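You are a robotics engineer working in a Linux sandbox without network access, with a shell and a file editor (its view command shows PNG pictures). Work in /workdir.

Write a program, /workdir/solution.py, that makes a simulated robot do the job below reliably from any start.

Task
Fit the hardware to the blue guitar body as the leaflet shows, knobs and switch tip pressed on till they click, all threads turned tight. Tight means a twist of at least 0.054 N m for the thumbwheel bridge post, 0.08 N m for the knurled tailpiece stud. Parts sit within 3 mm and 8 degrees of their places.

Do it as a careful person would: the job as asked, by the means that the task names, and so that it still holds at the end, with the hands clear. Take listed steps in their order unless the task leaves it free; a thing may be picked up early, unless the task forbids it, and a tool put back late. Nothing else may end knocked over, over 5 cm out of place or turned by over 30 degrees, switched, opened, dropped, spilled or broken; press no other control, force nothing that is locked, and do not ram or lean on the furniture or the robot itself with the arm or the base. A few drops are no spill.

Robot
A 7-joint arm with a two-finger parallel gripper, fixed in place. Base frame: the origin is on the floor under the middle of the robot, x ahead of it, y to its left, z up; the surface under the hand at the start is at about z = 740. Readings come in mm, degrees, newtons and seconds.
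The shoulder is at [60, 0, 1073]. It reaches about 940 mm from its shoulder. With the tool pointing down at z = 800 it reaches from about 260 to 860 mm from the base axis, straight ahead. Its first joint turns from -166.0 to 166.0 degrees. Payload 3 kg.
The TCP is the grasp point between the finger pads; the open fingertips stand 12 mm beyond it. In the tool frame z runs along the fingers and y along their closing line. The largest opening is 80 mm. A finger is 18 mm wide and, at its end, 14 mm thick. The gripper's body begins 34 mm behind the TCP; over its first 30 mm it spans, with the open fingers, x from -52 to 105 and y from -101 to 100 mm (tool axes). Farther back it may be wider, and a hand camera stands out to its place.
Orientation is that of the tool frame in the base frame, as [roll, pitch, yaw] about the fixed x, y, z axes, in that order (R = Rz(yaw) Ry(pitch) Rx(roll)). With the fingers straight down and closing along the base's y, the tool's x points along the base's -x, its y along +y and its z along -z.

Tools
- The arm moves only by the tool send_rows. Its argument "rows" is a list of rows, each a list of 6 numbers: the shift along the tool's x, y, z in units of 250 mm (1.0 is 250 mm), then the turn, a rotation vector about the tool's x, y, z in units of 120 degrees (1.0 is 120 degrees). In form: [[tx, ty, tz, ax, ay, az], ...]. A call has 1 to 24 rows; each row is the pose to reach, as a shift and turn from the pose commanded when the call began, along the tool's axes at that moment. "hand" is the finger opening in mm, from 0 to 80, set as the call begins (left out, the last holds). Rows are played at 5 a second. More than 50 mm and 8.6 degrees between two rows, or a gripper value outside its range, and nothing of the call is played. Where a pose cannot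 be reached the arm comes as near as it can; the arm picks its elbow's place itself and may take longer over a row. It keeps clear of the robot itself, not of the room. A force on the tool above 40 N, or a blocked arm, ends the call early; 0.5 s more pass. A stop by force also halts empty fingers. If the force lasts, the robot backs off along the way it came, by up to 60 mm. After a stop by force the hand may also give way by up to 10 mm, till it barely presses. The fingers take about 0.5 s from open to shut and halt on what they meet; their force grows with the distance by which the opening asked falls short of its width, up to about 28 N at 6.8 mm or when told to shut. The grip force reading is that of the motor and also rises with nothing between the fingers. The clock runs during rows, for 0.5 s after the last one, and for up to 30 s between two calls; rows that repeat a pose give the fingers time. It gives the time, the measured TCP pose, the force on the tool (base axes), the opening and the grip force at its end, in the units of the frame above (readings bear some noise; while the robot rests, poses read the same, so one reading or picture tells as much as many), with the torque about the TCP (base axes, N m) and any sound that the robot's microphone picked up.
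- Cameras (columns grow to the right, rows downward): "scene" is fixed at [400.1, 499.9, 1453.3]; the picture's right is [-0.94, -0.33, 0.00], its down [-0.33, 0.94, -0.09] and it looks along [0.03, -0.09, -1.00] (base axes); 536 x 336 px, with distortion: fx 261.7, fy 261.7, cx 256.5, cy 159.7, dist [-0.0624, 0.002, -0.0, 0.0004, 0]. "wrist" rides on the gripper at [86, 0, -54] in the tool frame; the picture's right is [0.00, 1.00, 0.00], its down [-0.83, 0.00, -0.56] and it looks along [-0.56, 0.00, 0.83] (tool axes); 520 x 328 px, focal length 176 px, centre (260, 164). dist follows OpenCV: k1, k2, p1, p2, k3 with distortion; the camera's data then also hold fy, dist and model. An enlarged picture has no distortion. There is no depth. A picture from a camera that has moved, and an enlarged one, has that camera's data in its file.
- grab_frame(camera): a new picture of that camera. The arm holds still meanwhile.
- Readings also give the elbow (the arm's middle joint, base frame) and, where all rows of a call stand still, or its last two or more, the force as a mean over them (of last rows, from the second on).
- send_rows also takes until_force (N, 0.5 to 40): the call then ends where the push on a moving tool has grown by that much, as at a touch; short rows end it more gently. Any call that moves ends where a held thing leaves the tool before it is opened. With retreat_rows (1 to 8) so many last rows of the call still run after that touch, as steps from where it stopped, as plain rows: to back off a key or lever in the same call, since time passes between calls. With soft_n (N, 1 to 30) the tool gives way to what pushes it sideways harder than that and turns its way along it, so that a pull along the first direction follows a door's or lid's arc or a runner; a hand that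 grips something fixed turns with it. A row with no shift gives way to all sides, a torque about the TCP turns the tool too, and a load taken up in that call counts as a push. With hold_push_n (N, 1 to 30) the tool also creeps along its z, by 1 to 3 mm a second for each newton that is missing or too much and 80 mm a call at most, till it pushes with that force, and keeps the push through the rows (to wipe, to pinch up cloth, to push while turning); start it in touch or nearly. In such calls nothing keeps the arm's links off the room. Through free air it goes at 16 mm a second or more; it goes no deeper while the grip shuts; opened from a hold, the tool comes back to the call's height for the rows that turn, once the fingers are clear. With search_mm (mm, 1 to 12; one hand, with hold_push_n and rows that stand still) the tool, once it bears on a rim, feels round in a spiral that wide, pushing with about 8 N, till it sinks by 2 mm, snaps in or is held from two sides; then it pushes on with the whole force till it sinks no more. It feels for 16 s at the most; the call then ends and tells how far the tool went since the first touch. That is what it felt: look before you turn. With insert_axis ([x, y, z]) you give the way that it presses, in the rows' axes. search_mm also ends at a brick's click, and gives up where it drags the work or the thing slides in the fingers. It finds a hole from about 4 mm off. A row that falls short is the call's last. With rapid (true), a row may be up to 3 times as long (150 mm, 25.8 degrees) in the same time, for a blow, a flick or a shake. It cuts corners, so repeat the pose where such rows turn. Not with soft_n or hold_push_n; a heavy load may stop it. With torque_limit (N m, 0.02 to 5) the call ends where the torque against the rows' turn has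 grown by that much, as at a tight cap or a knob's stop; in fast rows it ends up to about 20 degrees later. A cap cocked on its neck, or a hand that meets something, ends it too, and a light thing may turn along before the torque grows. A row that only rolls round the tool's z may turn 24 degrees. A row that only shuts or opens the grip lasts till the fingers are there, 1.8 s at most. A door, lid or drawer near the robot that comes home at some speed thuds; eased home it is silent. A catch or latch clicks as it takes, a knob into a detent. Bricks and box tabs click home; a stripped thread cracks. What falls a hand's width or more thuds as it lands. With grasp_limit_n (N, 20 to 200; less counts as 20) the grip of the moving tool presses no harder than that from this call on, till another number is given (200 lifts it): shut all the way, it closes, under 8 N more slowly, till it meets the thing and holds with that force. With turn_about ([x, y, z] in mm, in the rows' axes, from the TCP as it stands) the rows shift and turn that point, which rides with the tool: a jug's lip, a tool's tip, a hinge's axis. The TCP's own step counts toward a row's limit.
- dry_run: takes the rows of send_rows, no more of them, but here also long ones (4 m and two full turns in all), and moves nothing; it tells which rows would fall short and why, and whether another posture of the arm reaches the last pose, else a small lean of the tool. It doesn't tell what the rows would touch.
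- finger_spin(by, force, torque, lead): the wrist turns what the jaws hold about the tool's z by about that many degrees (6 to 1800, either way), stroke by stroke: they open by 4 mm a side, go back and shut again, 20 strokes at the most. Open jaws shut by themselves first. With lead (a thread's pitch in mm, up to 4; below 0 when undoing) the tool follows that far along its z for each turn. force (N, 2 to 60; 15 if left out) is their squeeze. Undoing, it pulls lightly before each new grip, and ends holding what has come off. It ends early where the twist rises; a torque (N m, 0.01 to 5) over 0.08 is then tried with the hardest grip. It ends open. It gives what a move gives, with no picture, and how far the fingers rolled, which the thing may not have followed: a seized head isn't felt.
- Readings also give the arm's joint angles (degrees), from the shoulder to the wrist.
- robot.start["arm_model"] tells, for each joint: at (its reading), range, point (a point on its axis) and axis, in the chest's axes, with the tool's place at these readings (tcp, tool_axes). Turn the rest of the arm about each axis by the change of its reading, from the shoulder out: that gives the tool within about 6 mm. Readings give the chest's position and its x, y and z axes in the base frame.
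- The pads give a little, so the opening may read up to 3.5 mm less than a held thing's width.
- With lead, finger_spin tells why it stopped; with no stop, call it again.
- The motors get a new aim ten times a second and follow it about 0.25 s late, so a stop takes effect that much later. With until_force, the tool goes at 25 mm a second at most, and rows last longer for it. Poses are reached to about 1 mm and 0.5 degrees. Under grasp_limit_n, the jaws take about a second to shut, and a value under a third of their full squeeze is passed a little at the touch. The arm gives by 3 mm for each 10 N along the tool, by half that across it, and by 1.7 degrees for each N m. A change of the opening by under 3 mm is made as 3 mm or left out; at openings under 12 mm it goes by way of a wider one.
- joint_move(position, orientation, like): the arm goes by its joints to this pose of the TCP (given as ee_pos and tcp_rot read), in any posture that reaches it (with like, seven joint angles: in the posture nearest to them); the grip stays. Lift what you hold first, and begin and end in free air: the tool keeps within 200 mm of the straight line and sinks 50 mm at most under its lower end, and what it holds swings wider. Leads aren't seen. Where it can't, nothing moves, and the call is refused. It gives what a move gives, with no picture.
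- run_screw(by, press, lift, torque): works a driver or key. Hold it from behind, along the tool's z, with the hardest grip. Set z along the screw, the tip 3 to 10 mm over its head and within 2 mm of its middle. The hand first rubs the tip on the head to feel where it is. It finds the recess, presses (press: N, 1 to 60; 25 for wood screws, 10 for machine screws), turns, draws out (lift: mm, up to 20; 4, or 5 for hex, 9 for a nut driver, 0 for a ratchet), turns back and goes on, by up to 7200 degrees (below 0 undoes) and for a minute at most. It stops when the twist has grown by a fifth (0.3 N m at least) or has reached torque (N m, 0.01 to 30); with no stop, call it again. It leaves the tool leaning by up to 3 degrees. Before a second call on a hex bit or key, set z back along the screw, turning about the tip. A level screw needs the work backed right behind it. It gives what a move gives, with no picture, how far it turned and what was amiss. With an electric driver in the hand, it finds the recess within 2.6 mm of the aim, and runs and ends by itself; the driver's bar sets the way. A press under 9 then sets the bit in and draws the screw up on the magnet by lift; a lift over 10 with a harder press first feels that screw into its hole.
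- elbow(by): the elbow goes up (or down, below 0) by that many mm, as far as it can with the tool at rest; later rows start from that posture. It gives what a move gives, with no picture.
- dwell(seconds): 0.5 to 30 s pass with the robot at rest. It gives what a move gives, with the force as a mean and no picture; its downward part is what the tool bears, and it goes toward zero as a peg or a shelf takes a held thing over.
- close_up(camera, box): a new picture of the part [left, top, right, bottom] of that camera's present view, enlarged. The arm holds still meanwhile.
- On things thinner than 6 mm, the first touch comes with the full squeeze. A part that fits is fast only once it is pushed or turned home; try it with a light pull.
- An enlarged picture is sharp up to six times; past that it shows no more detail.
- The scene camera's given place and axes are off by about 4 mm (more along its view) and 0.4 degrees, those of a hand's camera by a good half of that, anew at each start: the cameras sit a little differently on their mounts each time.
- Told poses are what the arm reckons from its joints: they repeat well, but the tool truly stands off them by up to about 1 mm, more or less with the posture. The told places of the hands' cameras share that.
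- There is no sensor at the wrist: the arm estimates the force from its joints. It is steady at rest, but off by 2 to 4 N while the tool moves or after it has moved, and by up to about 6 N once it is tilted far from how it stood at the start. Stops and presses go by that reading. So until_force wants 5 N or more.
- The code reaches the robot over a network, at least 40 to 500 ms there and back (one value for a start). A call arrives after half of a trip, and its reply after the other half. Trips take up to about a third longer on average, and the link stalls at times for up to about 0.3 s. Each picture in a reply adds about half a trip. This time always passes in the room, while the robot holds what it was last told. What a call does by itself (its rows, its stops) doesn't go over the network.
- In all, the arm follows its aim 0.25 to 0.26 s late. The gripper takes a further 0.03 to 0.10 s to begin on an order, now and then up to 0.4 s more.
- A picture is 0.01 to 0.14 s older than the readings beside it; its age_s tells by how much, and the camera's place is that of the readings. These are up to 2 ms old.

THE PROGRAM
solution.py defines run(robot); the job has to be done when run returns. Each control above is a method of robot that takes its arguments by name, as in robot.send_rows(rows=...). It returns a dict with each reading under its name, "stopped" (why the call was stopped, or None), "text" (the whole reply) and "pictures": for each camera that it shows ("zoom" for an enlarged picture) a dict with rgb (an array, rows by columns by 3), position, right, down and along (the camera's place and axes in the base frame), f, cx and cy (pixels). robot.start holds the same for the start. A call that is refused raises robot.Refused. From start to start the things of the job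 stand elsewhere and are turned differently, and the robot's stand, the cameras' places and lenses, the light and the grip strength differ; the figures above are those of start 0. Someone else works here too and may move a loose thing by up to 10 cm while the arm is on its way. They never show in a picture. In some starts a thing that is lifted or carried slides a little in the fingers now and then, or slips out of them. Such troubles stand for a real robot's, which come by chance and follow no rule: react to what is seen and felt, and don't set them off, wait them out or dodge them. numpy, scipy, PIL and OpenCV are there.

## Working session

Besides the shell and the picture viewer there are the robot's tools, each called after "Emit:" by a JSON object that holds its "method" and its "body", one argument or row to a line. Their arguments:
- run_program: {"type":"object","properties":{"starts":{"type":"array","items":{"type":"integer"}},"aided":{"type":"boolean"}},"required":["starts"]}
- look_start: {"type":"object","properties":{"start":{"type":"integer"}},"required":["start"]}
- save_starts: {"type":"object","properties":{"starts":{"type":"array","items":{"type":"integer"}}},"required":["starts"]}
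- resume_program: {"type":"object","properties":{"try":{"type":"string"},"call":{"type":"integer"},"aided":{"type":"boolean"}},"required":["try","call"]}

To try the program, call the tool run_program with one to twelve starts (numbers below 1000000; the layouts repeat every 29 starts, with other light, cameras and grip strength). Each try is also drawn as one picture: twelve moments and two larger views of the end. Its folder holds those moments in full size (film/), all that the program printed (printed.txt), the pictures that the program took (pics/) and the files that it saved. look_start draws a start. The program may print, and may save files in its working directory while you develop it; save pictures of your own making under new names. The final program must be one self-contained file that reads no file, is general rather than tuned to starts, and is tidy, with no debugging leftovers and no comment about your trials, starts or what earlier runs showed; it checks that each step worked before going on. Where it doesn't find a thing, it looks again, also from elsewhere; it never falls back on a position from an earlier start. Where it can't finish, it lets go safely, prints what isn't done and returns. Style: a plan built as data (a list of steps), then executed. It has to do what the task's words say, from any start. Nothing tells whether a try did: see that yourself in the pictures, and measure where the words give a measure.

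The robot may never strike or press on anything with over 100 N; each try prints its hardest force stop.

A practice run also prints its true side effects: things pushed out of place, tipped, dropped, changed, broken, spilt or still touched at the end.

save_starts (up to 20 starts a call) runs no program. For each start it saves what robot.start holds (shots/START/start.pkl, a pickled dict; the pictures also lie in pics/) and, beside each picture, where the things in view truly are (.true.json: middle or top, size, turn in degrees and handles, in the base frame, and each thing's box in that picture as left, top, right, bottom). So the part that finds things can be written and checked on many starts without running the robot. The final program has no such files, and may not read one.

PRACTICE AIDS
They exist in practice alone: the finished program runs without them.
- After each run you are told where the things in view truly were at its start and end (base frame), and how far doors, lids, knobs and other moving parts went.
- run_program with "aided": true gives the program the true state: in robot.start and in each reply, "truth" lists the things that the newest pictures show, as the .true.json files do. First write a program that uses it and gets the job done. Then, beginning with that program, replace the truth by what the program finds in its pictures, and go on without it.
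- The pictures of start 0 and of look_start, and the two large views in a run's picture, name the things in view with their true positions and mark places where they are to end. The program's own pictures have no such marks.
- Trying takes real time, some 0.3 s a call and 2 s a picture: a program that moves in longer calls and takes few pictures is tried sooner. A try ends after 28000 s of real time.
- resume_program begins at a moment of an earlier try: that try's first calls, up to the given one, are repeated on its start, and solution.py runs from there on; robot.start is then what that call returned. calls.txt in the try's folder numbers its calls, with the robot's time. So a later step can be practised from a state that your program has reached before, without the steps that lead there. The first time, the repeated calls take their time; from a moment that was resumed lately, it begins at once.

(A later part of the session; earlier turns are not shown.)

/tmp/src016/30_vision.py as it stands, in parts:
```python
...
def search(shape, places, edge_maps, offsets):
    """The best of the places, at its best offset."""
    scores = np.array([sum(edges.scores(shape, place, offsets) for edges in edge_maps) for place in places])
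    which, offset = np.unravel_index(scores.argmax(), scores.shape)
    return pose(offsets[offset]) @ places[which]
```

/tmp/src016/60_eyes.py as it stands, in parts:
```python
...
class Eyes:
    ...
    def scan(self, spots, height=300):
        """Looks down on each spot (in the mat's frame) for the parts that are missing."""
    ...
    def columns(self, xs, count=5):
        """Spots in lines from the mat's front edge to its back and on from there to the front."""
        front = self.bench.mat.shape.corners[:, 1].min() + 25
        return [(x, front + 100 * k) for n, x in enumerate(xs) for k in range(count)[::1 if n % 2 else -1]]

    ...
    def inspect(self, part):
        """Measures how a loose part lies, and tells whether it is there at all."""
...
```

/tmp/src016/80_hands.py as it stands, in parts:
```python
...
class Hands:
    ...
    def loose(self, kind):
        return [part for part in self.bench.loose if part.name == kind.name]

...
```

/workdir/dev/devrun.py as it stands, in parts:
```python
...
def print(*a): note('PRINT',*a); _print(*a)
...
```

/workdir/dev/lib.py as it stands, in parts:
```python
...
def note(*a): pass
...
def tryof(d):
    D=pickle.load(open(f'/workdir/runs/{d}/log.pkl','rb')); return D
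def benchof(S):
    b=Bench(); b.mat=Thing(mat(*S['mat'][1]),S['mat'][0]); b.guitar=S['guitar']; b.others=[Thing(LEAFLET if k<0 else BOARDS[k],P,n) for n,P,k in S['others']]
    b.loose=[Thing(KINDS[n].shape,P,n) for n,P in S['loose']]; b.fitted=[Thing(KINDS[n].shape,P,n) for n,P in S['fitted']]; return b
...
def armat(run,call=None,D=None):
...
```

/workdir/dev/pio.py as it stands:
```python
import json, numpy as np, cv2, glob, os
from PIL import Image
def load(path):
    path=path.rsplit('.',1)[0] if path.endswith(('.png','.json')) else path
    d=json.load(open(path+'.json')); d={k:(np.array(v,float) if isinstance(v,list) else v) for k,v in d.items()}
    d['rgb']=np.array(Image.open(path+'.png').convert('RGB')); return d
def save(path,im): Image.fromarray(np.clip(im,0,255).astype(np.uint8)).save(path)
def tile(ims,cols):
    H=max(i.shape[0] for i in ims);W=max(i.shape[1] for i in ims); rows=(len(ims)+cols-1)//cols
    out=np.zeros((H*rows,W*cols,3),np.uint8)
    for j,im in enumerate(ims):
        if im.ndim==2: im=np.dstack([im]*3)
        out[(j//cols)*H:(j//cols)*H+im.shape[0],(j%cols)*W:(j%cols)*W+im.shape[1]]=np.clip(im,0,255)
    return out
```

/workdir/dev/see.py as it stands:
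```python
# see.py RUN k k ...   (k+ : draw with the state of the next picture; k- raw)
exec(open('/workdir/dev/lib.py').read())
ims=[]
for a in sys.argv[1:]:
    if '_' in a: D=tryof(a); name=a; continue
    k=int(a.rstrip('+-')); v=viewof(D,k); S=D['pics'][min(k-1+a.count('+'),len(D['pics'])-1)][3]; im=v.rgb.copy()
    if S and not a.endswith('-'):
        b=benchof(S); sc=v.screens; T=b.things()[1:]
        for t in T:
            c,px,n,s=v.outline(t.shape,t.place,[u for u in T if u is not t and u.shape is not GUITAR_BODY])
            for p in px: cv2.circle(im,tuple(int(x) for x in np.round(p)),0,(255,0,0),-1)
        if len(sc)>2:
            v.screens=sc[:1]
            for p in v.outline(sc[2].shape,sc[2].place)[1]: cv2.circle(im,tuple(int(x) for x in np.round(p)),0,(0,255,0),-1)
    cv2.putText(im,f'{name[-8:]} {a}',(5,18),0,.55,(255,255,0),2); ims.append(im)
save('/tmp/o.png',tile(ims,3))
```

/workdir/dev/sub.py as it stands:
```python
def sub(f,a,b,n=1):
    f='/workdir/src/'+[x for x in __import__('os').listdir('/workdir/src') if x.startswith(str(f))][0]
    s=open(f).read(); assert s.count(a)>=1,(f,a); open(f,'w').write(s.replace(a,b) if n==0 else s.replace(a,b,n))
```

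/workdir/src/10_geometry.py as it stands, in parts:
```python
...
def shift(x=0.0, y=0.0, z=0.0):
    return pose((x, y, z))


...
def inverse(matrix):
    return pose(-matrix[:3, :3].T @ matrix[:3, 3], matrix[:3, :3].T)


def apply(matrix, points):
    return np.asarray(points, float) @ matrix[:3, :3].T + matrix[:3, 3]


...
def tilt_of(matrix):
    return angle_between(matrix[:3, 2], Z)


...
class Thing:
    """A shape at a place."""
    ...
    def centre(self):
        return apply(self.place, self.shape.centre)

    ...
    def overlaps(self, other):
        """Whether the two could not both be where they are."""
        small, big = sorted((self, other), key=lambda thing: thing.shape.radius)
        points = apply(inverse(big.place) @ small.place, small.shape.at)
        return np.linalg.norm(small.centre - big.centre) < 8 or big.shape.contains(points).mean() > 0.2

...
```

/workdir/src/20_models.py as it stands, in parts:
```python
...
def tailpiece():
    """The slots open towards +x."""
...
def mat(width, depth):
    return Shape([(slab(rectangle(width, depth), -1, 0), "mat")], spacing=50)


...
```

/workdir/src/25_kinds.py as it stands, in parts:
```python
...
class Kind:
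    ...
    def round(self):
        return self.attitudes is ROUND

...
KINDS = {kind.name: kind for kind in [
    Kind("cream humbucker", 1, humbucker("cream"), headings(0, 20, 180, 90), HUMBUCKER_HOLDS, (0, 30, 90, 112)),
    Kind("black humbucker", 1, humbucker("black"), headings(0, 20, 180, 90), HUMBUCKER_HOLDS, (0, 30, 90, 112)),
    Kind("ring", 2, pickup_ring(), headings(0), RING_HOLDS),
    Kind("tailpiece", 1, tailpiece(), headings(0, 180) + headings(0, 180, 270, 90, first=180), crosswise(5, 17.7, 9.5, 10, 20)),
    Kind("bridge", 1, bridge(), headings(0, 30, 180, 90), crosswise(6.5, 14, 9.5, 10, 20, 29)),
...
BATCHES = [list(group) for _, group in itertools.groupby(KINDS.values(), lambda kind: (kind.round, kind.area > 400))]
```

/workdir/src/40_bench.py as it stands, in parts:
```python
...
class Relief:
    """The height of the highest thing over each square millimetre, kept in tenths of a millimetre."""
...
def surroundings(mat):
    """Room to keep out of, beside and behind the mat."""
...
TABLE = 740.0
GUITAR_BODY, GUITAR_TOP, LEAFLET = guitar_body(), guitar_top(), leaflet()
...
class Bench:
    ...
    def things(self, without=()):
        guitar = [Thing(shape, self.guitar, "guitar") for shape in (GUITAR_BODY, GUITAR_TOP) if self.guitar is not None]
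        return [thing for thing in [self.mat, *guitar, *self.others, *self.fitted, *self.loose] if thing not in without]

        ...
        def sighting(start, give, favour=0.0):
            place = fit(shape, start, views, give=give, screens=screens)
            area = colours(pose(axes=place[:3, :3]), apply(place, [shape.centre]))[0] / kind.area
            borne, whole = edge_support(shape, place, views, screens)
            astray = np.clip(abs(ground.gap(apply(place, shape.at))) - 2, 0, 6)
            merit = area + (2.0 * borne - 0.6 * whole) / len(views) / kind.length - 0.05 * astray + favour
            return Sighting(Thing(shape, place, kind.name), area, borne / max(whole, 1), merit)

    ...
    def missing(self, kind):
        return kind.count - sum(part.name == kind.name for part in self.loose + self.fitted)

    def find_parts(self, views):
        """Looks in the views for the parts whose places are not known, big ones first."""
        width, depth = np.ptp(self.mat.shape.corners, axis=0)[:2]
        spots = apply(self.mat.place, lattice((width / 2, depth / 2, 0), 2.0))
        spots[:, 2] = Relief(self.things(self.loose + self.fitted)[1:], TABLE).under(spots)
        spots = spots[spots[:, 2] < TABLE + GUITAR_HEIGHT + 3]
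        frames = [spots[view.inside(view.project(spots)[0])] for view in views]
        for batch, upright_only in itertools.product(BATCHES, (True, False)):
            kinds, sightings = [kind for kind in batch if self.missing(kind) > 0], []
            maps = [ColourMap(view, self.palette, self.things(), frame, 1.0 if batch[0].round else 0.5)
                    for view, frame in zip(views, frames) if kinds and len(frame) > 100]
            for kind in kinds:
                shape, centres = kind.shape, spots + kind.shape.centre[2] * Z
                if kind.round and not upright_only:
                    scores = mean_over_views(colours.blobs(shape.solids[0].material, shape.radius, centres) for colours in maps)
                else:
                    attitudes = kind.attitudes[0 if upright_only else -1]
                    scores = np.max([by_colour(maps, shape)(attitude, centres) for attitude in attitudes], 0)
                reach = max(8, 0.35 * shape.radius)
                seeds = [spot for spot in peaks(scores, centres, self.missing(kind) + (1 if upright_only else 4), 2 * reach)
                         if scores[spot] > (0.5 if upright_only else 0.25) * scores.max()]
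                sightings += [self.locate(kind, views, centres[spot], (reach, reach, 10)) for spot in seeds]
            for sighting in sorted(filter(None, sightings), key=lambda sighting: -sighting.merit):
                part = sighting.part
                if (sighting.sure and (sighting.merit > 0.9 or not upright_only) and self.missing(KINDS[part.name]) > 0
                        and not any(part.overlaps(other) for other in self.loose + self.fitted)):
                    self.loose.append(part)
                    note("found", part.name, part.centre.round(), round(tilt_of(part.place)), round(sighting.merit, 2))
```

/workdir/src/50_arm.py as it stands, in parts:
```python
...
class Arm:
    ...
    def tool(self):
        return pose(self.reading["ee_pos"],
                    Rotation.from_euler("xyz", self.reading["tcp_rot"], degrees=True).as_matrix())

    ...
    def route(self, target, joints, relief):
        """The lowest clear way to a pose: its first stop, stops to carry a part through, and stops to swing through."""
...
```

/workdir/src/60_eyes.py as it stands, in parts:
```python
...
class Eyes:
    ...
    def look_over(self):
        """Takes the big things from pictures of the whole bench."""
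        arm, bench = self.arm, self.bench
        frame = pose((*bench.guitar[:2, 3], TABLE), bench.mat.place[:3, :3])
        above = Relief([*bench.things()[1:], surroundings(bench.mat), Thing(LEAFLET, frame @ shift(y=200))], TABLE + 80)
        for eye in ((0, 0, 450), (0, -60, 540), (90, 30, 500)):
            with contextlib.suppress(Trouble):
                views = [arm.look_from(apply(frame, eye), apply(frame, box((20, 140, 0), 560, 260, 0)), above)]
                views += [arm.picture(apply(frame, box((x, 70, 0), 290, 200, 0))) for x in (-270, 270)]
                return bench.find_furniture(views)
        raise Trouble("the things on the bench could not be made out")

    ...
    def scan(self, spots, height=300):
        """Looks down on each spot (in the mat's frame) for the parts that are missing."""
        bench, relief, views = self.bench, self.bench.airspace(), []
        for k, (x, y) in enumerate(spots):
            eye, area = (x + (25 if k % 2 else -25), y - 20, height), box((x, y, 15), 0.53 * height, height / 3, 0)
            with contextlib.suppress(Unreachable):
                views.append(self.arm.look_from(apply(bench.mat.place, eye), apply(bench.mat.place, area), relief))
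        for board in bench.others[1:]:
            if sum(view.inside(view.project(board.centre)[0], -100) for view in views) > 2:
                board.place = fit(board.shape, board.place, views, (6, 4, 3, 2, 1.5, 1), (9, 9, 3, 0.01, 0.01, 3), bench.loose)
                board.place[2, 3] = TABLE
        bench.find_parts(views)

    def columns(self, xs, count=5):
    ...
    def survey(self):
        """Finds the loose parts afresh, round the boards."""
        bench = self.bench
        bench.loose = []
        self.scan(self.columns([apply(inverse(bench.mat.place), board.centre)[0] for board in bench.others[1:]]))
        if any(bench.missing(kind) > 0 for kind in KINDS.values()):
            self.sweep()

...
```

```bash
cd /workdir && cat > /tmp/e3.py <<'EOF'
exec(open('/workdir/dev/sub.py').read())
sub(60,'''        above = Relief([*bench.things()[1:], surroundings(bench.mat), Thing(LEAFLET, frame @ shift(y=200))], TABLE + 80)
''','''        unseen = [] if bench.others else [Thing(LEAFLET, frame @ shift(y=200))]
        above = Relief([*bench.things()[1:], surroundings(bench.mat), *unseen], TABLE + 80)
''')
sub(40,'''        """Looks in the views for the parts whose places are not known, big ones first."""
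''','''        """Looks in the views for the parts whose places are not known, big ones first. Gives its doubtful finds."""
''')
sub(40,'''        for batch, upright_only in itertools.product(BATCHES, (True, False)):
''','''        doubts = []
        for batch, upright_only in itertools.product(BATCHES, (True, False)):
''')
s=open('/workdir/src/40_bench.py').read()
a=s.index('            for sighting in sorted(filter(None, sightings)')
s=s[:a]+'''            for sighting in sorted(filter(None, sightings), key=lambda sighting: -sighting.merit):
                if sighting.sure and (sighting.merit > 0.9 or not upright_only) and self.lacks(sighting.part):
                    self.loose.append(sighting.part)
                    note("found", sighting.part.name, sighting.part.centre.round(), round(tilt_of(sighting.part.place)), round(sighting.merit, 2))
                elif sighting.merit > 0.1:
                    doubts.append(sighting)
        return [sighting.part for sighting in sorted(doubts, key=lambda sighting: -sighting.merit)]
'''
open('/workdir/src/40_bench.py','w').write(s)
sub(40,'''    def find_parts(self''','''    def lacks(self, part):
        """Whether a part of this kind is missing, and no other one is known to be in this one's place."""
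        return self.missing(KINDS[part.name]) > 0 and not any(part.overlaps(other) for other in self.loose + self.fitted)

    def find_parts(self''')
sub(60,'''        bench.find_parts(views)
''','''        self.follow_up(bench.find_parts(views))

    def follow_up(self, doubts):
        """Goes to see whether parts that may lie somewhere are really there."""
        visited = []
        for part in doubts:
            if len(visited) < 5 and self.bench.lacks(part) and not any(
                    part.name == other.name and part.overlaps(other) for other in visited):
                visited.append(part)
                with contextlib.suppress(Unreachable):
                    if self.inspect(part) and self.bench.lacks(part):
                        self.bench.loose.append(part)
''')
sub(60,'''        bench.loose = []
        self.scan(self.columns([apply(inverse(bench.mat.place), board.centre)[0] for board in bench.others[1:]]))
''','''        before, bench.loose = bench.loose, []
        self.scan(self.columns([apply(inverse(bench.mat.place), board.centre)[0] for board in bench.others[1:]]))
        self.follow_up(before)
''')
EOF
python /tmp/e3.py; cat > /tmp/t.py <<'EOF'
exec(open('/workdir/dev/lib.py').read()); cv2.setNumThreads(1)
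class Done(Exception): pass
for run,c in (('016_start13',638),('016_start18',937),('016_start18',329)):
    D=tryof(run); b=benchof([p for p in D['pics'] if p[0]<=c][-1][3]); arm=armat(run,c,D); e=Eyes(arm,b)
    def travel(t,j,r):
        f,ca,sw=arm.route(t,j,r); print(run,arm.tool[:3,3].round(),arm.joints,[s.tool[:3,3].round().tolist() for s in [f,*sw]]); raise Done
    arm.travel=travel
    for f in (e.look_over,e.measure_guitar):
        try: f()
        except Done: pass
EOF
OMP_NUM_THREADS=1 python /tmp/t.py; grep -n "slipped" -B3 runs/016_start*/notes.txt | grep -E "slipped|pick" | cut -c1-150
```

```text
016_start13 [832. 252. 947.] [ 54  59 -55  79  82  47 115] [[832.0, 252.0, 947.0], [784.0, 307.0, 1212.0], [724.0, 387.0, 1212.0], [638.0, 462.0, 1212.0]]
016_start13 [832. 252. 947.] [ 54  59 -55  79  82  47 115] [[832.0, 252.0, 996.0], [769.0, 301.0, 996.0], [679.0, 416.0, 996.0], [536.0, 559.0, 996.0]]
016_start18 [894. 358. 948.] [  22   73    4   31   -8   42 -173] [[894.0, 358.0, 948.0], [835.0, 442.0, 1079.0], [747.0, 505.0, 1200.0]]
016_start18 [894. 358. 948.] [  22   73    4   31   -8   42 -173] [[894.0, 358.0, 948.0], [654.0, 589.0, 948.0]]
016_start18 [450. 553. 881.] [ 55  73  -3  27   5 114   4] [[450.0, 553.0, 881.0], [560.0, 568.0, 957.0], [665.0, 553.0, 1066.0], [748.0, 505.0, 1200.0]]
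016_start18 [450. 553. 881.] [ 55  73  -3  27   5 114   4] [[450.0, 553.0, 881.0], [379.0, 568.0, 983.0], [285.0, 533.0, 983.0], [187.0, 449.0, 983.0]]
runs/016_start10/notes.txt-165-#709 p111 t1394 pick tailpiece 0 w 17.7 31.7 cost 0 tool [-0 0 -1] held [0 0 -1] [0 -0 14.5] park None
runs/016_start10/notes.txt:168:#719 p112 t1412 PRINT Trouble: the tailpiece slipped out of the fingers.
runs/016_start13/notes.txt-30-#115 p30 t184 pick cream humbucker 19 w 69.5 80 cost 0 tool [0.33 0.02 -0.94] held [0 0 -1] [0 -0 31.5] park None
runs/016_start13/notes.txt:33:#126 p31 t202 PRINT Trouble: the cream humbucker slipped out of the fingers.
runs/016_start5/notes.txt-227-#1064 p186 t2174 pick gold knob 85 w 24.8 38.8 cost 0 tool [-0.42 0 -0.91] held [0.87 0 -0.5] [-8.7 -0 12.5] park 0
runs/016_start5/notes.txt-228-#1067 p186 t2189 at call < grip < pick < fetch < carry_out
runs/016_start5/notes.txt:229:#1067 p186 t2189 PRINT Trouble: the gold knob slipped out of the fingers.
```

```bash
cd /workdir && grep -B6 "no room at the seat" runs/016_start5/notes.txt | cut -c1-150 | head -n 26; for s in 1 5 8; do n=$(grep -n "limit at 40" runs/016_start$s/mycalls.txt | cut -d: -f1 | head -n 1); echo "== $s"; sed -n "$((n-3)),$((n+1))p" runs/016_start$s/mycalls.txt | sed -E 's/cpu[0-9.]+ //' | cut -c1-260; awk -v n=$n '{k=substr($1,2)+0; if (k>n-14 && k<n+6) print}' runs/016_start$s/notes.txt | cut -c1-140; done
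```

```text
#630 p94 t1359 confirm post [-0 -0.1 -0.1] [-0.1 0.2 0] 170 262
#630 p94 t1359 STEP 8 bridge
#637 p96 t1371 inspect bridge ([295.1 638.8 762.9] 0 [0.6 0.56 1.2])
#637 p96 t1371 pick bridge 0 w 14 28 cost 0 tool [-0 0 -1] held [0 0 -1] [0 -0 16] park None
#642 p97 t1380 glance [-0.6 0 -0] 393 633
#646 p97 t1390 at present < lay < carry_out < _carry2
#646 p97 t1390 PRINT Trouble: the hand has no room at the seat of the bridge.
--
#663 p100 t1423 measured [444.3 364.2 783.9] [1136 1615]
#663 p100 t1423 STEP 8 bridge
#670 p102 t1434 inspect bridge ([735.5 222 754.6] 0 [0.66 0.48 1.05])
#670 p102 t1434 pick bridge 0 w 14 28 cost 0 tool [0 0 -1] held [0 0 -1] [0 -0 16] park None
#675 p103 t1446 glance [-0.1 0.8 -0] 379 612
#679 p103 t1456 at present < lay < carry_out < _carry2
#679 p103 t1456 PRINT Trouble: the hand has no room at the seat of the bridge.
--
#1335 p249 t2677 confirm black knob [0.1 0 1.1] [-0.2 0.3 -0] 351 526
#1335 p249 t2677 STEP 14 washer
#1343 p251 t2690 inspect washer ([591 88.5 758.2] 0 [0.69 0.87 1.78])
#1343 p251 t2690 pick washer 0 w 33.8 47.8 cost 0 tool [-0 0 -1] held [0 0 -1] [0 -0 10.5] park None
#1348 p252 t2697 glance [-0.1 0.3 0] 170 177
#1352 p252 t2707 at present < lay < carry_out < _carry2
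#1352 p252 t2707 PRINT Trouble: the hand has no room at the seat of the washer.
== 1
#238 t394.3 send_rows {'rows': 1} [568.4, 48.9, 791.2] [-178.0, -0.3, -6.5] F[1.6, 0.8, -0.7] w63.6 q[6, 24, -1, 134, 6, 20, -173]  
#239 t398.1 send_rows {'rows': 14, 'until_force': 6} [567.9, 50.2, 760.1] [-177.8, 0.0, -6.2] F[0.1, 1.2, -0.6] w63.6 q[5, 29, 1, 133, 6, 17, -174]  stopped in row 14: the force on the tool changed by as much as was asked; the commanded pose now lies on the r
#240 t399.4 send_rows {'rows': 1, 'hand': 0.0} [567.6, 50.7, 759.4] [-177.7, -0.1, -6.1] F[0.4, 1.5, -1.4] w0.0 q[5, 29, 1, 133, 6, 17, -174]  
#241 t400.3 send_rows {'rows': 1, 'hand': 6.0} [567.5, 50.3, 760.7] [-177.7, -0.1, -6.1] F[-2.4, 1.3, 3.6] w5.9 q[5, 29, 1, 133, 6, 17, -174]  stopped in row 1: the force on the tool passed its limit at 40 N (the readings are from after the stop); the c
#242 t402.6 send_rows {'rows': 8, 'until_force': 12} [568.0, 50.7, 800.2] [-177.7, -0.1, -6.1] F[0.6, 0.2, -0.6] w5.9 q[5, 23, 1, 135, 5, 22, -173]  
#232 p56 t386 inspect ring ([567.9 50.7 747.8] 12 [1.07 0.72 1.86])
#232 p56 t386 pick ring 12 w 49 63 cost 3.7 tool [0 -0.04 -1] held [0 0 -1] [-0 -0 14.8] park None
#237 p57 t393 glance [0 0.2 -0.1] 636 742
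#240 p57 t399 at close_on < pick < fetch < carry_out < _carry2
#240 p57 t399 PRINT Trouble: the fingers did not get a proper hold of the ring.
== 5
#1389 t2788.8 dwell {'seconds': 0.5} [278.0, 374.3, 825.6] [179.9, 0.0, 112.6] F[2.6, 1.8, 1.0] w32.4 q[87, 12, -24, 150, 14, 20, 117]  
#1390 t2788.8 close_up {} [278.0, 374.3, 825.6] [179.9, 0.0, 112.6] F[2.6, 1.8, 1.0] w32.4 q[87, 12, -24, 150, 14, 20, 117]  
#1391 t2791.4 send_rows {'rows': 3, 'until_force': 9} [278.1, 374.0, 816.0] [-179.9, -0.7, 113.0] F[-0.6, 1.6, 0.2] w32.4 q[84, 14, -22, 149, 18, 18, 113]  
#1392 t2795.3 send_rows {'rows': 18, 'until_force': 6} [278.7, 375.0, 796.9] [179.8, -0.4, 113.1] F[-0.2, 0.7, 1.6] w32.4 q[86, 18, -22, 148, 24, 16, 109]  stopped in row 15: the force on the tool passed its limit at 40 N (the readings are from after the stop)
#1393 t2797.0 send_rows {'rows': 5, 'until_force': 9} [278.7, 375.0, 796.8] [179.8, -0.4, 113.1] F[0.8, 1.0, 2.5] w32.4 q[86, 18, -22, 148, 24, 16, 109]  stopped in row 3: the force on the tool changed by as much as was asked; the commanded pose now lies on th
#1388 p259 t2787 grip [0.1 0.1 -0.2] [0.1 -0.6 -0] (0.76 0.76)
#1390 p260 t2789 register [0.34 -0.09 0.43] 138 256
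#1393 p260 t2797 lowered [-0.9 0] 3
== 8
#1000 t1811.8 close_up {} [748.4, 321.6, 804.9] [-180.0, 0.1, 105.6] F[-0.5, -0.6, 0.2] w24.4 q[27, 58, -3, 68, 3, 54, 98]  
#1001 t1813.1 send_rows {'rows': 1} [748.7, 321.8, 792.8] [179.9, 0.1, 105.6] F[-1.3, -1.1, 1.3] w24.4 q[27, 60, -3, 67, 3, 54, 98]  
#1002 t1817.2 send_rows {'rows': 13, 'until_force': 6} [747.4, 322.1, 760.6] [-179.9, -0.3, 105.6] F[0.0, -2.9, 2.2] w24.7 q[27, 63, -3, 65, 3, 52, 98]  
#1003 t1818.2 send_rows {'rows': 1, 'hand': 0.0} [747.5, 322.3, 761.1] [179.9, -0.3, 105.6] F[-1.3, -0.6, -1.0] w13.5 q[27, 63, -3, 65, 3, 52, 98]  stopped in row 1: the force on the tool passed its limit at 40 N (the readings are from after the stop); the c
#1004 t1819.3 send_rows {'rows': 1, 'hand': 19.5} [747.6, 322.1, 760.9] [180.0, -0.3, 105.5] F[-1.3, -0.7, -1.2] w19.5 q[27, 63, -3, 65, 3, 52, 98]  
#995 p167 t1804 inspect tip ([748.5 322 746.7] 0 [0.71 0.79 1.74])
#995 p167 t1804 pick tip 0 w 10 24 cost 0.8 tool [0 0 -1] held [0 0 -1] [-0 -0 22.3] park None
#1000 p168 t1812 glance [-0.2 -0.1 0] 65 77
#1003 p168 t1818 at close_on < pick < fetch < carry_out < _carry2
#1003 p168 t1818 PRINT Trouble: the fingers did not get a proper hold of the tip.
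```

```bash
cd /workdir && export OMP_NUM_THREADS=1; grep -i -h "hardest" runs/016_start*/printed.txt | head; sed -n 1003p runs/016_start8/mycalls.txt | cut -c1-50; grep -B8 -A8 "bridge does not sit" runs/016_start8/notes.txt | cut -c1-130;  grep -B12 -A2 "does not slide" runs/016_start10/notes.txt | cut -c1-130; python dev/see.py 016_start8 166+ 167+ 168+ 016_start1 55+ 56+ 57+
```

```text
#1003 t1818.2 cpu0.0 send_rows {'rows': 1, 'hand':
#626 p93 t1201 lowered [-0.3 0.2] 3.6
#635 p95 t1211 register [-0.14 0.09 0.27] 994 1572
#635 p95 t1211 confirm bridge [0 -1.2 5.4] [1.4 -0.7 0.2] 353 1420
#641 p97 t1220 register [-0.01 0.3 0.08] 1004 1637
#641 p97 t1220 confirm bridge [-0.1 -1.4 5.6] [1.8 -0.1 -0.3] 379 1419
#647 p99 t1232 register [0.32 0.2 -0.32] 545 970
#647 p99 t1232 confirm bridge [-0.1 -0.9 6.3] [3 -2 -0.4] 427 1408
#647 p99 t1232 at carry_out < _carry2
#647 p99 t1232 PRINT Trouble: the bridge does not sit as it should.
#656 p101 t1245 measured [494.1 428.4 784.1] [829 1268]
#656 p101 t1245 STEP 8 bridge
#663 p103 t1255 inspect bridge ([468.4 466.2 807.8] 31 [0.38 0.3 0.28])
#670 p105 t1270 inspect bridge ([467.2 470.3 801.5] 10 [0.27 0.53 0.66])
#670 p105 t1270 pick bridge 10 w 14 28 cost 0.3 tool [0.17 -0.03 -0.99] held [0 0 -1] [9.8 -0 17.1] park None
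#675 p106 t1281 glance [-0 -0.1 -0] 338 634
#687 p108 t1302 grip [-0.8 -0.1 -0.3] [-0.1 -0.3 -0] (0.58 0.57)
#689 p109 t1304 register [0.59 -0.35 -0.58] 436 697
#635 p100 t1266 register [-0.06 0.2 0.01] 431 696
#638 p100 t1273 lowered [0.3 -0.6] -0.3
#643 p100 t1281 hook short 13.8116
#653 p102 t1293 grip [0.2 -0.2 0.2] [0 0.3 -0.1] (0.47 0.48)
#655 p103 t1295 register [-0.21 0.03 0.18] 424 680
#658 p103 t1301 lowered [0.2 0.2] -0.3
#663 p103 t1308 hook short 17.978
#673 p105 t1320 grip [0.1 -0 0.1] [0 0.6 -0.1] (0.49 0.48)
#675 p106 t1322 register [0.02 -0.01 -0.19] 450 728
#678 p106 t1329 lowered [-0 0.5] 0.1
#683 p106 t1337 hook short 13.9299
#685 p106 t1340 at hook < carry_out < _carry2
#685 p106 t1340 PRINT Trouble: the tailpiece does not slide onto its studs.
#691 p107 t1357 grip [-0.1 -0.3 0.1] [-0 0.2 0.1] (0.42 0.42)
#702 p109 t1379 measured [358.8 -360.7 784.2] [1052 1584]
```

View /tmp/o.png

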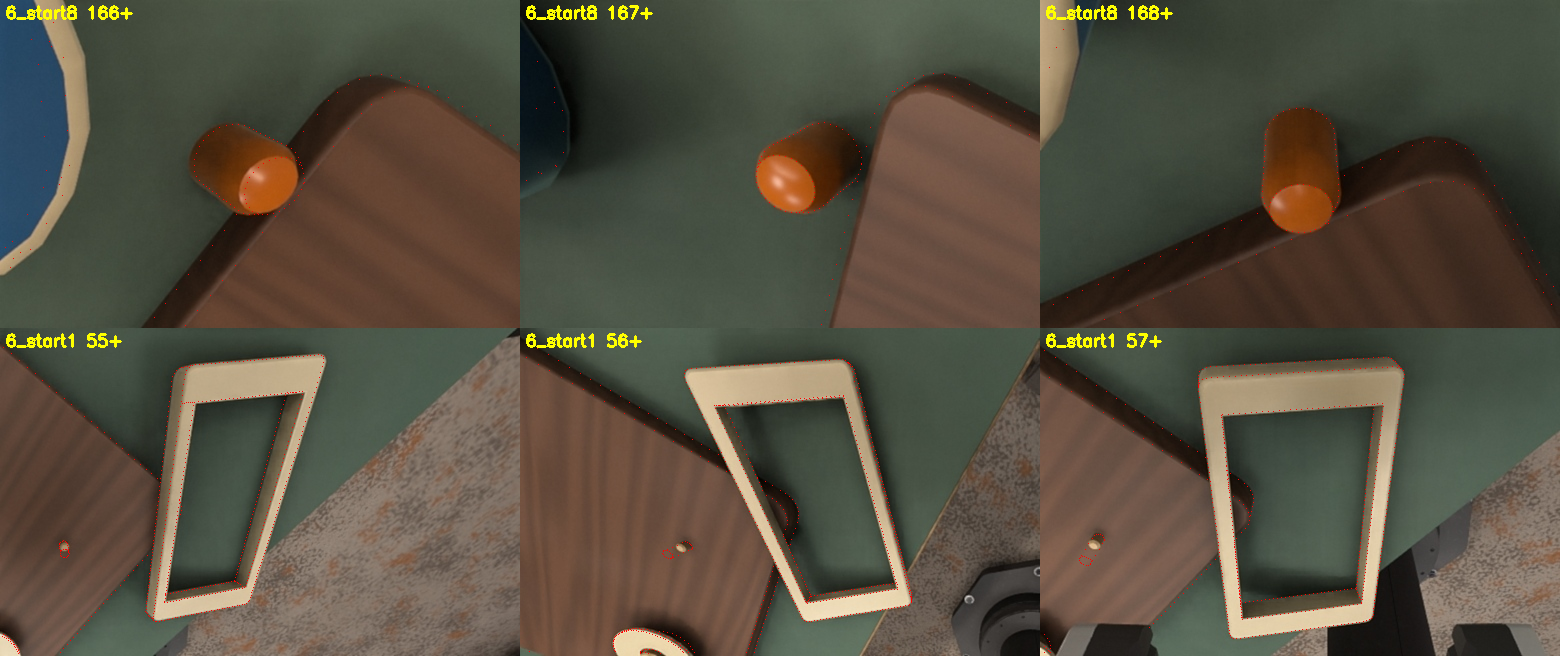

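```bash
cd /workdir && sed -n '637,644p;658,664p;678,684p' runs/016_start10/mycalls.txt | sed -E 's/cpu[0-9.]+ //; s/send_rows //; s/q\[.*\]//' | cut -c1-150; sed -n '/#719/,/STEP 10/p' runs/016_start10/notes.txt | grep -E "pick|lowered|hook|confirm|grip" | cut -c1-130; grep -E "pick tailpiece|confirm stud" runs/016_start10/notes.txt | cut -c1-130; grep -c "hook short" runs/01[56]_start*/notes.txt | grep -v ":0"
```

```text
#637 t1270.7 {'rows': 5, 'until_force': 9} [426.1, -264.5, 804.3] [179.8, 0.1, -45.1] F[1.5, -0.8, 0.0] w17.4   
#638 t1273.1 {'rows': 8, 'until_force': 6} [425.2, -264.3, 797.4] [179.9, -0.1, -45.1] F[0.4, -2.4, 2.2] w17.4   stopped in row 8: the force on the to
#639 t1274.3 {'rows': 1, 'hand': 23.7} [425.2, -264.2, 797.4] [179.9, -0.1, -44.6] F[-0.1, -2.2, 0.9] w23.4   
#640 t1275.6 {'rows': 1, 'hand': 0.0} [425.2, -264.2, 797.4] [179.9, -0.1, -44.6] F[0.0, -2.2, 0.9] w17.4   
#641 t1276.7 {'rows': 1} [426.2, -264.6, 799.3] [179.9, -0.1, -44.6] F[0.8, -2.2, 0.7] w17.4   
#642 t1278.9 {'rows': 14, 'until_force': 6} [420.8, -268.8, 799.8] [179.9, -0.1, -44.4] F[0.9, 1.8, -1.1] w17.3   stopped in row 7: the force on the t
#643 t1280.7 {'rows': 10, 'until_force': 8} [420.8, -268.8, 799.8] [-179.9, -0.1, -44.4] F[1.2, 0.6, 0.2] w17.3   stopped in row 5: the force on the t
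#644 t1281.9 {'rows': 2} [426.3, -265.0, 799.4] [-179.9, -0.1, -44.9] F[0.9, -1.9, 0.4] w17.3   
#658 t1301.2 {'rows': 8, 'until_force': 6} [425.7, -264.5, 797.5] [179.9, 0.0, -44.6] F[-0.7, -0.5, 3.4] w17.3   stopped in row 8: the force on the to
#659 t1302.8 {'rows': 1, 'hand': 23.7} [425.8, -264.6, 797.5] [179.7, 0.4, -44.6] F[-0.9, 0.0, 1.8] w23.3   
#660 t1304.0 {'rows': 1, 'hand': 0.0} [425.8, -264.6, 797.5] [179.7, 0.4, -44.6] F[-1.4, 0.3, 3.3] w17.3   
#661 t1305.0 {'rows': 1} [426.2, -263.9, 799.2] [179.7, 0.4, -44.6] F[-1.4, -1.1, -1.4] w17.3   
#662 t1306.9 {'rows': 15, 'until_force': 6} [424.0, -266.1, 798.8] [179.9, 0.4, -44.5] F[1.0, -1.0, -2.0] w17.3   stopped in row 5: the force on the t
#663 t1308.5 {'rows': 12, 'until_force': 8} [423.8, -265.9, 799.0] [179.9, 0.4, -44.5] F[2.5, -0.1, -0.9] w17.3   stopped in row 4: the force on the t
#664 t1309.5 {'rows': 1} [425.5, -264.5, 799.8] [179.8, 0.4, -44.5] F[1.1, -0.6, -1.8] w17.3   
#678 t1329.2 {'rows': 7, 'until_force': 6} [426.0, -264.6, 797.5] [-180.0, 0.5, -44.8] F[0.7, -1.1, -0.8] w17.3   stopped in row 7: the force on the t
#679 t1330.5 {'rows': 1, 'hand': 23.7} [426.1, -264.3, 797.6] [179.8, 0.8, -44.8] F[1.5, -0.7, -0.2] w23.3   
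#680 t1331.7 {'rows': 1, 'hand': 0.0} [426.2, -264.3, 797.5] [179.8, 0.7, -44.8] F[1.8, -0.8, -0.1] w17.4   
#681 t1332.9 {'rows': 2} [425.4, -263.8, 800.6] [179.8, 0.8, -44.8] F[-0.1, -2.4, -2.5] w17.4   
#682 t1335.1 {'rows': 14, 'until_force': 6} [421.2, -268.3, 800.9] [179.8, 0.8, -44.6] F[3.3, 2.5, -0.1] w17.3   stopped in row 7: the force on the to
#683 t1336.8 {'rows': 10, 'until_force': 8} [421.1, -268.6, 800.5] [179.9, 0.8, -44.4] F[2.9, 2.7, -0.3] w17.3   stopped in row 4: the force on the to
#684 t1338.1 {'rows': 2} [425.5, -264.2, 801.2] [179.7, 1.3, -44.9] F[-0.1, -1.7, -1.8] w17.3   
#746 p119 t1464 pick tailpiece 0 w 17.7 31.7 cost 0 tool [-0 0 -1] held [0 0 -1] [0 -0 14.5] park None
#764 p122 t1496 grip [0.5 -0.1 0.4] [-0 -0 0.1] (0.62 0.63)
#769 p123 t1504 lowered [-0.3 0] 0.1
#784 p125 t1526 confirm tailpiece [-0.7 0.6 0.4] [-0.3 -1.5 0.1] 351 667
#307 p60 t544 confirm stud [-0.1 -0.1 0.5] [-0.8 -0.2 0] 185 259
#396 p68 t743 confirm stud [0.4 0.1 0.2] [0.3 -1.5 -0] 198 261
#615 p96 t1223 pick tailpiece 20 w 17.7 31.7 cost 0 tool [0.22 -0.09 -0.97] held [0 0 -1] [20 -0 14.5] park None
#709 p111 t1394 pick tailpiece 0 w 17.7 31.7 cost 0 tool [-0 0 -1] held [0 0 -1] [0 -0 14.5] park None
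#746 p119 t1464 pick tailpiece 0 w 17.7 31.7 cost 0 tool [-0 0 -1] held [0 0 -1] [0 -0 14.5] park None
runs/016_start0/notes.txt:2
runs/016_start10/notes.txt:3
runs/016_start6/notes.txt:2
```

```bash
cd /workdir && cat > /tmp/h.py <<'EOF'
import re,glob,sys
for d in sorted(glob.glob('runs/01[5-9]_start*')+glob.glob('runs/02*_start*')):
    if len(sys.argv)>1 and sys.argv[1] not in d: continue
    L=open(d+'/mycalls.txt').read().split('\n'); N=open(d+'/notes.txt').read()
    def g(l):
        m=re.search(r"\} (\[[^]]*\]) (\[[^]]*\]) F(\[[^]]*\])",l); return [eval(x) for x in m.groups()]
    for i,l in enumerate(L):
        if "'hand': 23.7" in l and "'hand': 0.0" in L[i+1]:
            a,b,c=g(L[i+1]),g(L[i+2]),g(L[i+3]); trav=((c[0][0]-b[0][0])**2+(c[0][1]-b[0][1])**2)**.5
            off=[x for x in re.findall(r'#(\d+) \S+ \S+ pick tailpiece.*\] \[(\S+) \S+ \S+\] park',N) if int(x[0])<i][-1][1]
            print(d[5:],'off',off,'lift %.1f %.1f'%(b[0][2]-a[0][2],c[0][2]-a[0][2]),'Fz0 %.1f'%a[2][2],'drot',[round((y-x+180)%360-180,1) for x,y in zip(a[1],c[1])],'trav %.1f'%trav,'F',c[2])
EOF
python /tmp/h.py
```

```text
015_start14 off 0 lift 2.3 2.2 Fz0 0.6 drot [-0.1, 0.0, 0.0] trav 19.1 F [-0.7, 4.9, -0.8]
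016_start0 off 0 lift 2.7 2.0 Fz0 1.4 drot [0.0, 0.0, 0.0] trav 5.1 F [0.6, 0.8, 0.0]
016_start0 off 0 lift 1.4 1.6 Fz0 -1.6 drot [0.1, 0.0, -0.1] trav 5.2 F [-1.5, -0.1, 0.0]
016_start0 off 0 lift 2.9 2.7 Fz0 0.3 drot [0.0, 0.0, 0.2] trav 19.6 F [0.6, 0.3, 0.3]
016_start10 off 20 lift 1.9 2.4 Fz0 0.9 drot [0.0, 0.0, 0.2] trav 6.8 F [0.9, 1.8, -1.1]
016_start10 off 20 lift 1.7 1.3 Fz0 3.3 drot [0.2, 0.0, 0.1] trav 3.1 F [1.0, -1.0, -2.0]
016_start10 off 20 lift 3.1 3.4 Fz0 -0.1 drot [0.0, 0.1, 0.2] trav 6.2 F [3.3, 2.5, -0.1]
016_start10 off 0 lift 2.8 2.5 Fz0 3.0 drot [0.1, 0.0, 0.3] trav 15.1 F [0.3, 0.5, 1.3]
016_start3 off 0 lift 2.1 2.3 Fz0 -2.9 drot [0.0, -0.1, 0.0] trav 4.6 F [1.9, -1.3, -3.6]
016_start5 off 0 lift 2.4 2.4 Fz0 -0.9 drot [0.4, 0.0, 0.2] trav 15.1 F [3.1, 0.7, 0.5]
016_start6 off 0 lift 1.8 2.4 Fz0 -2.1 drot [0.3, 0.0, -0.3] trav 4.6 F [0.2, 1.1, -2.8]
016_start6 off 0 lift 1.7 1.8 Fz0 -1.7 drot [0.3, -0.1, 0.2] trav 4.7 F [-1.9, 0.2, -4.0]
016_start6 off 0 lift 2.9 3.1 Fz0 -2.3 drot [0.1, 0.0, 0.1] trav 18.8 F [-2.0, 1.2, -4.0]
016_start8 off -0.7 lift 1.9 1.9 Fz0 0.2 drot [-0.1, 0.0, 0.0] trav 5.0 F [-0.8, 0.7, -1.8]
```

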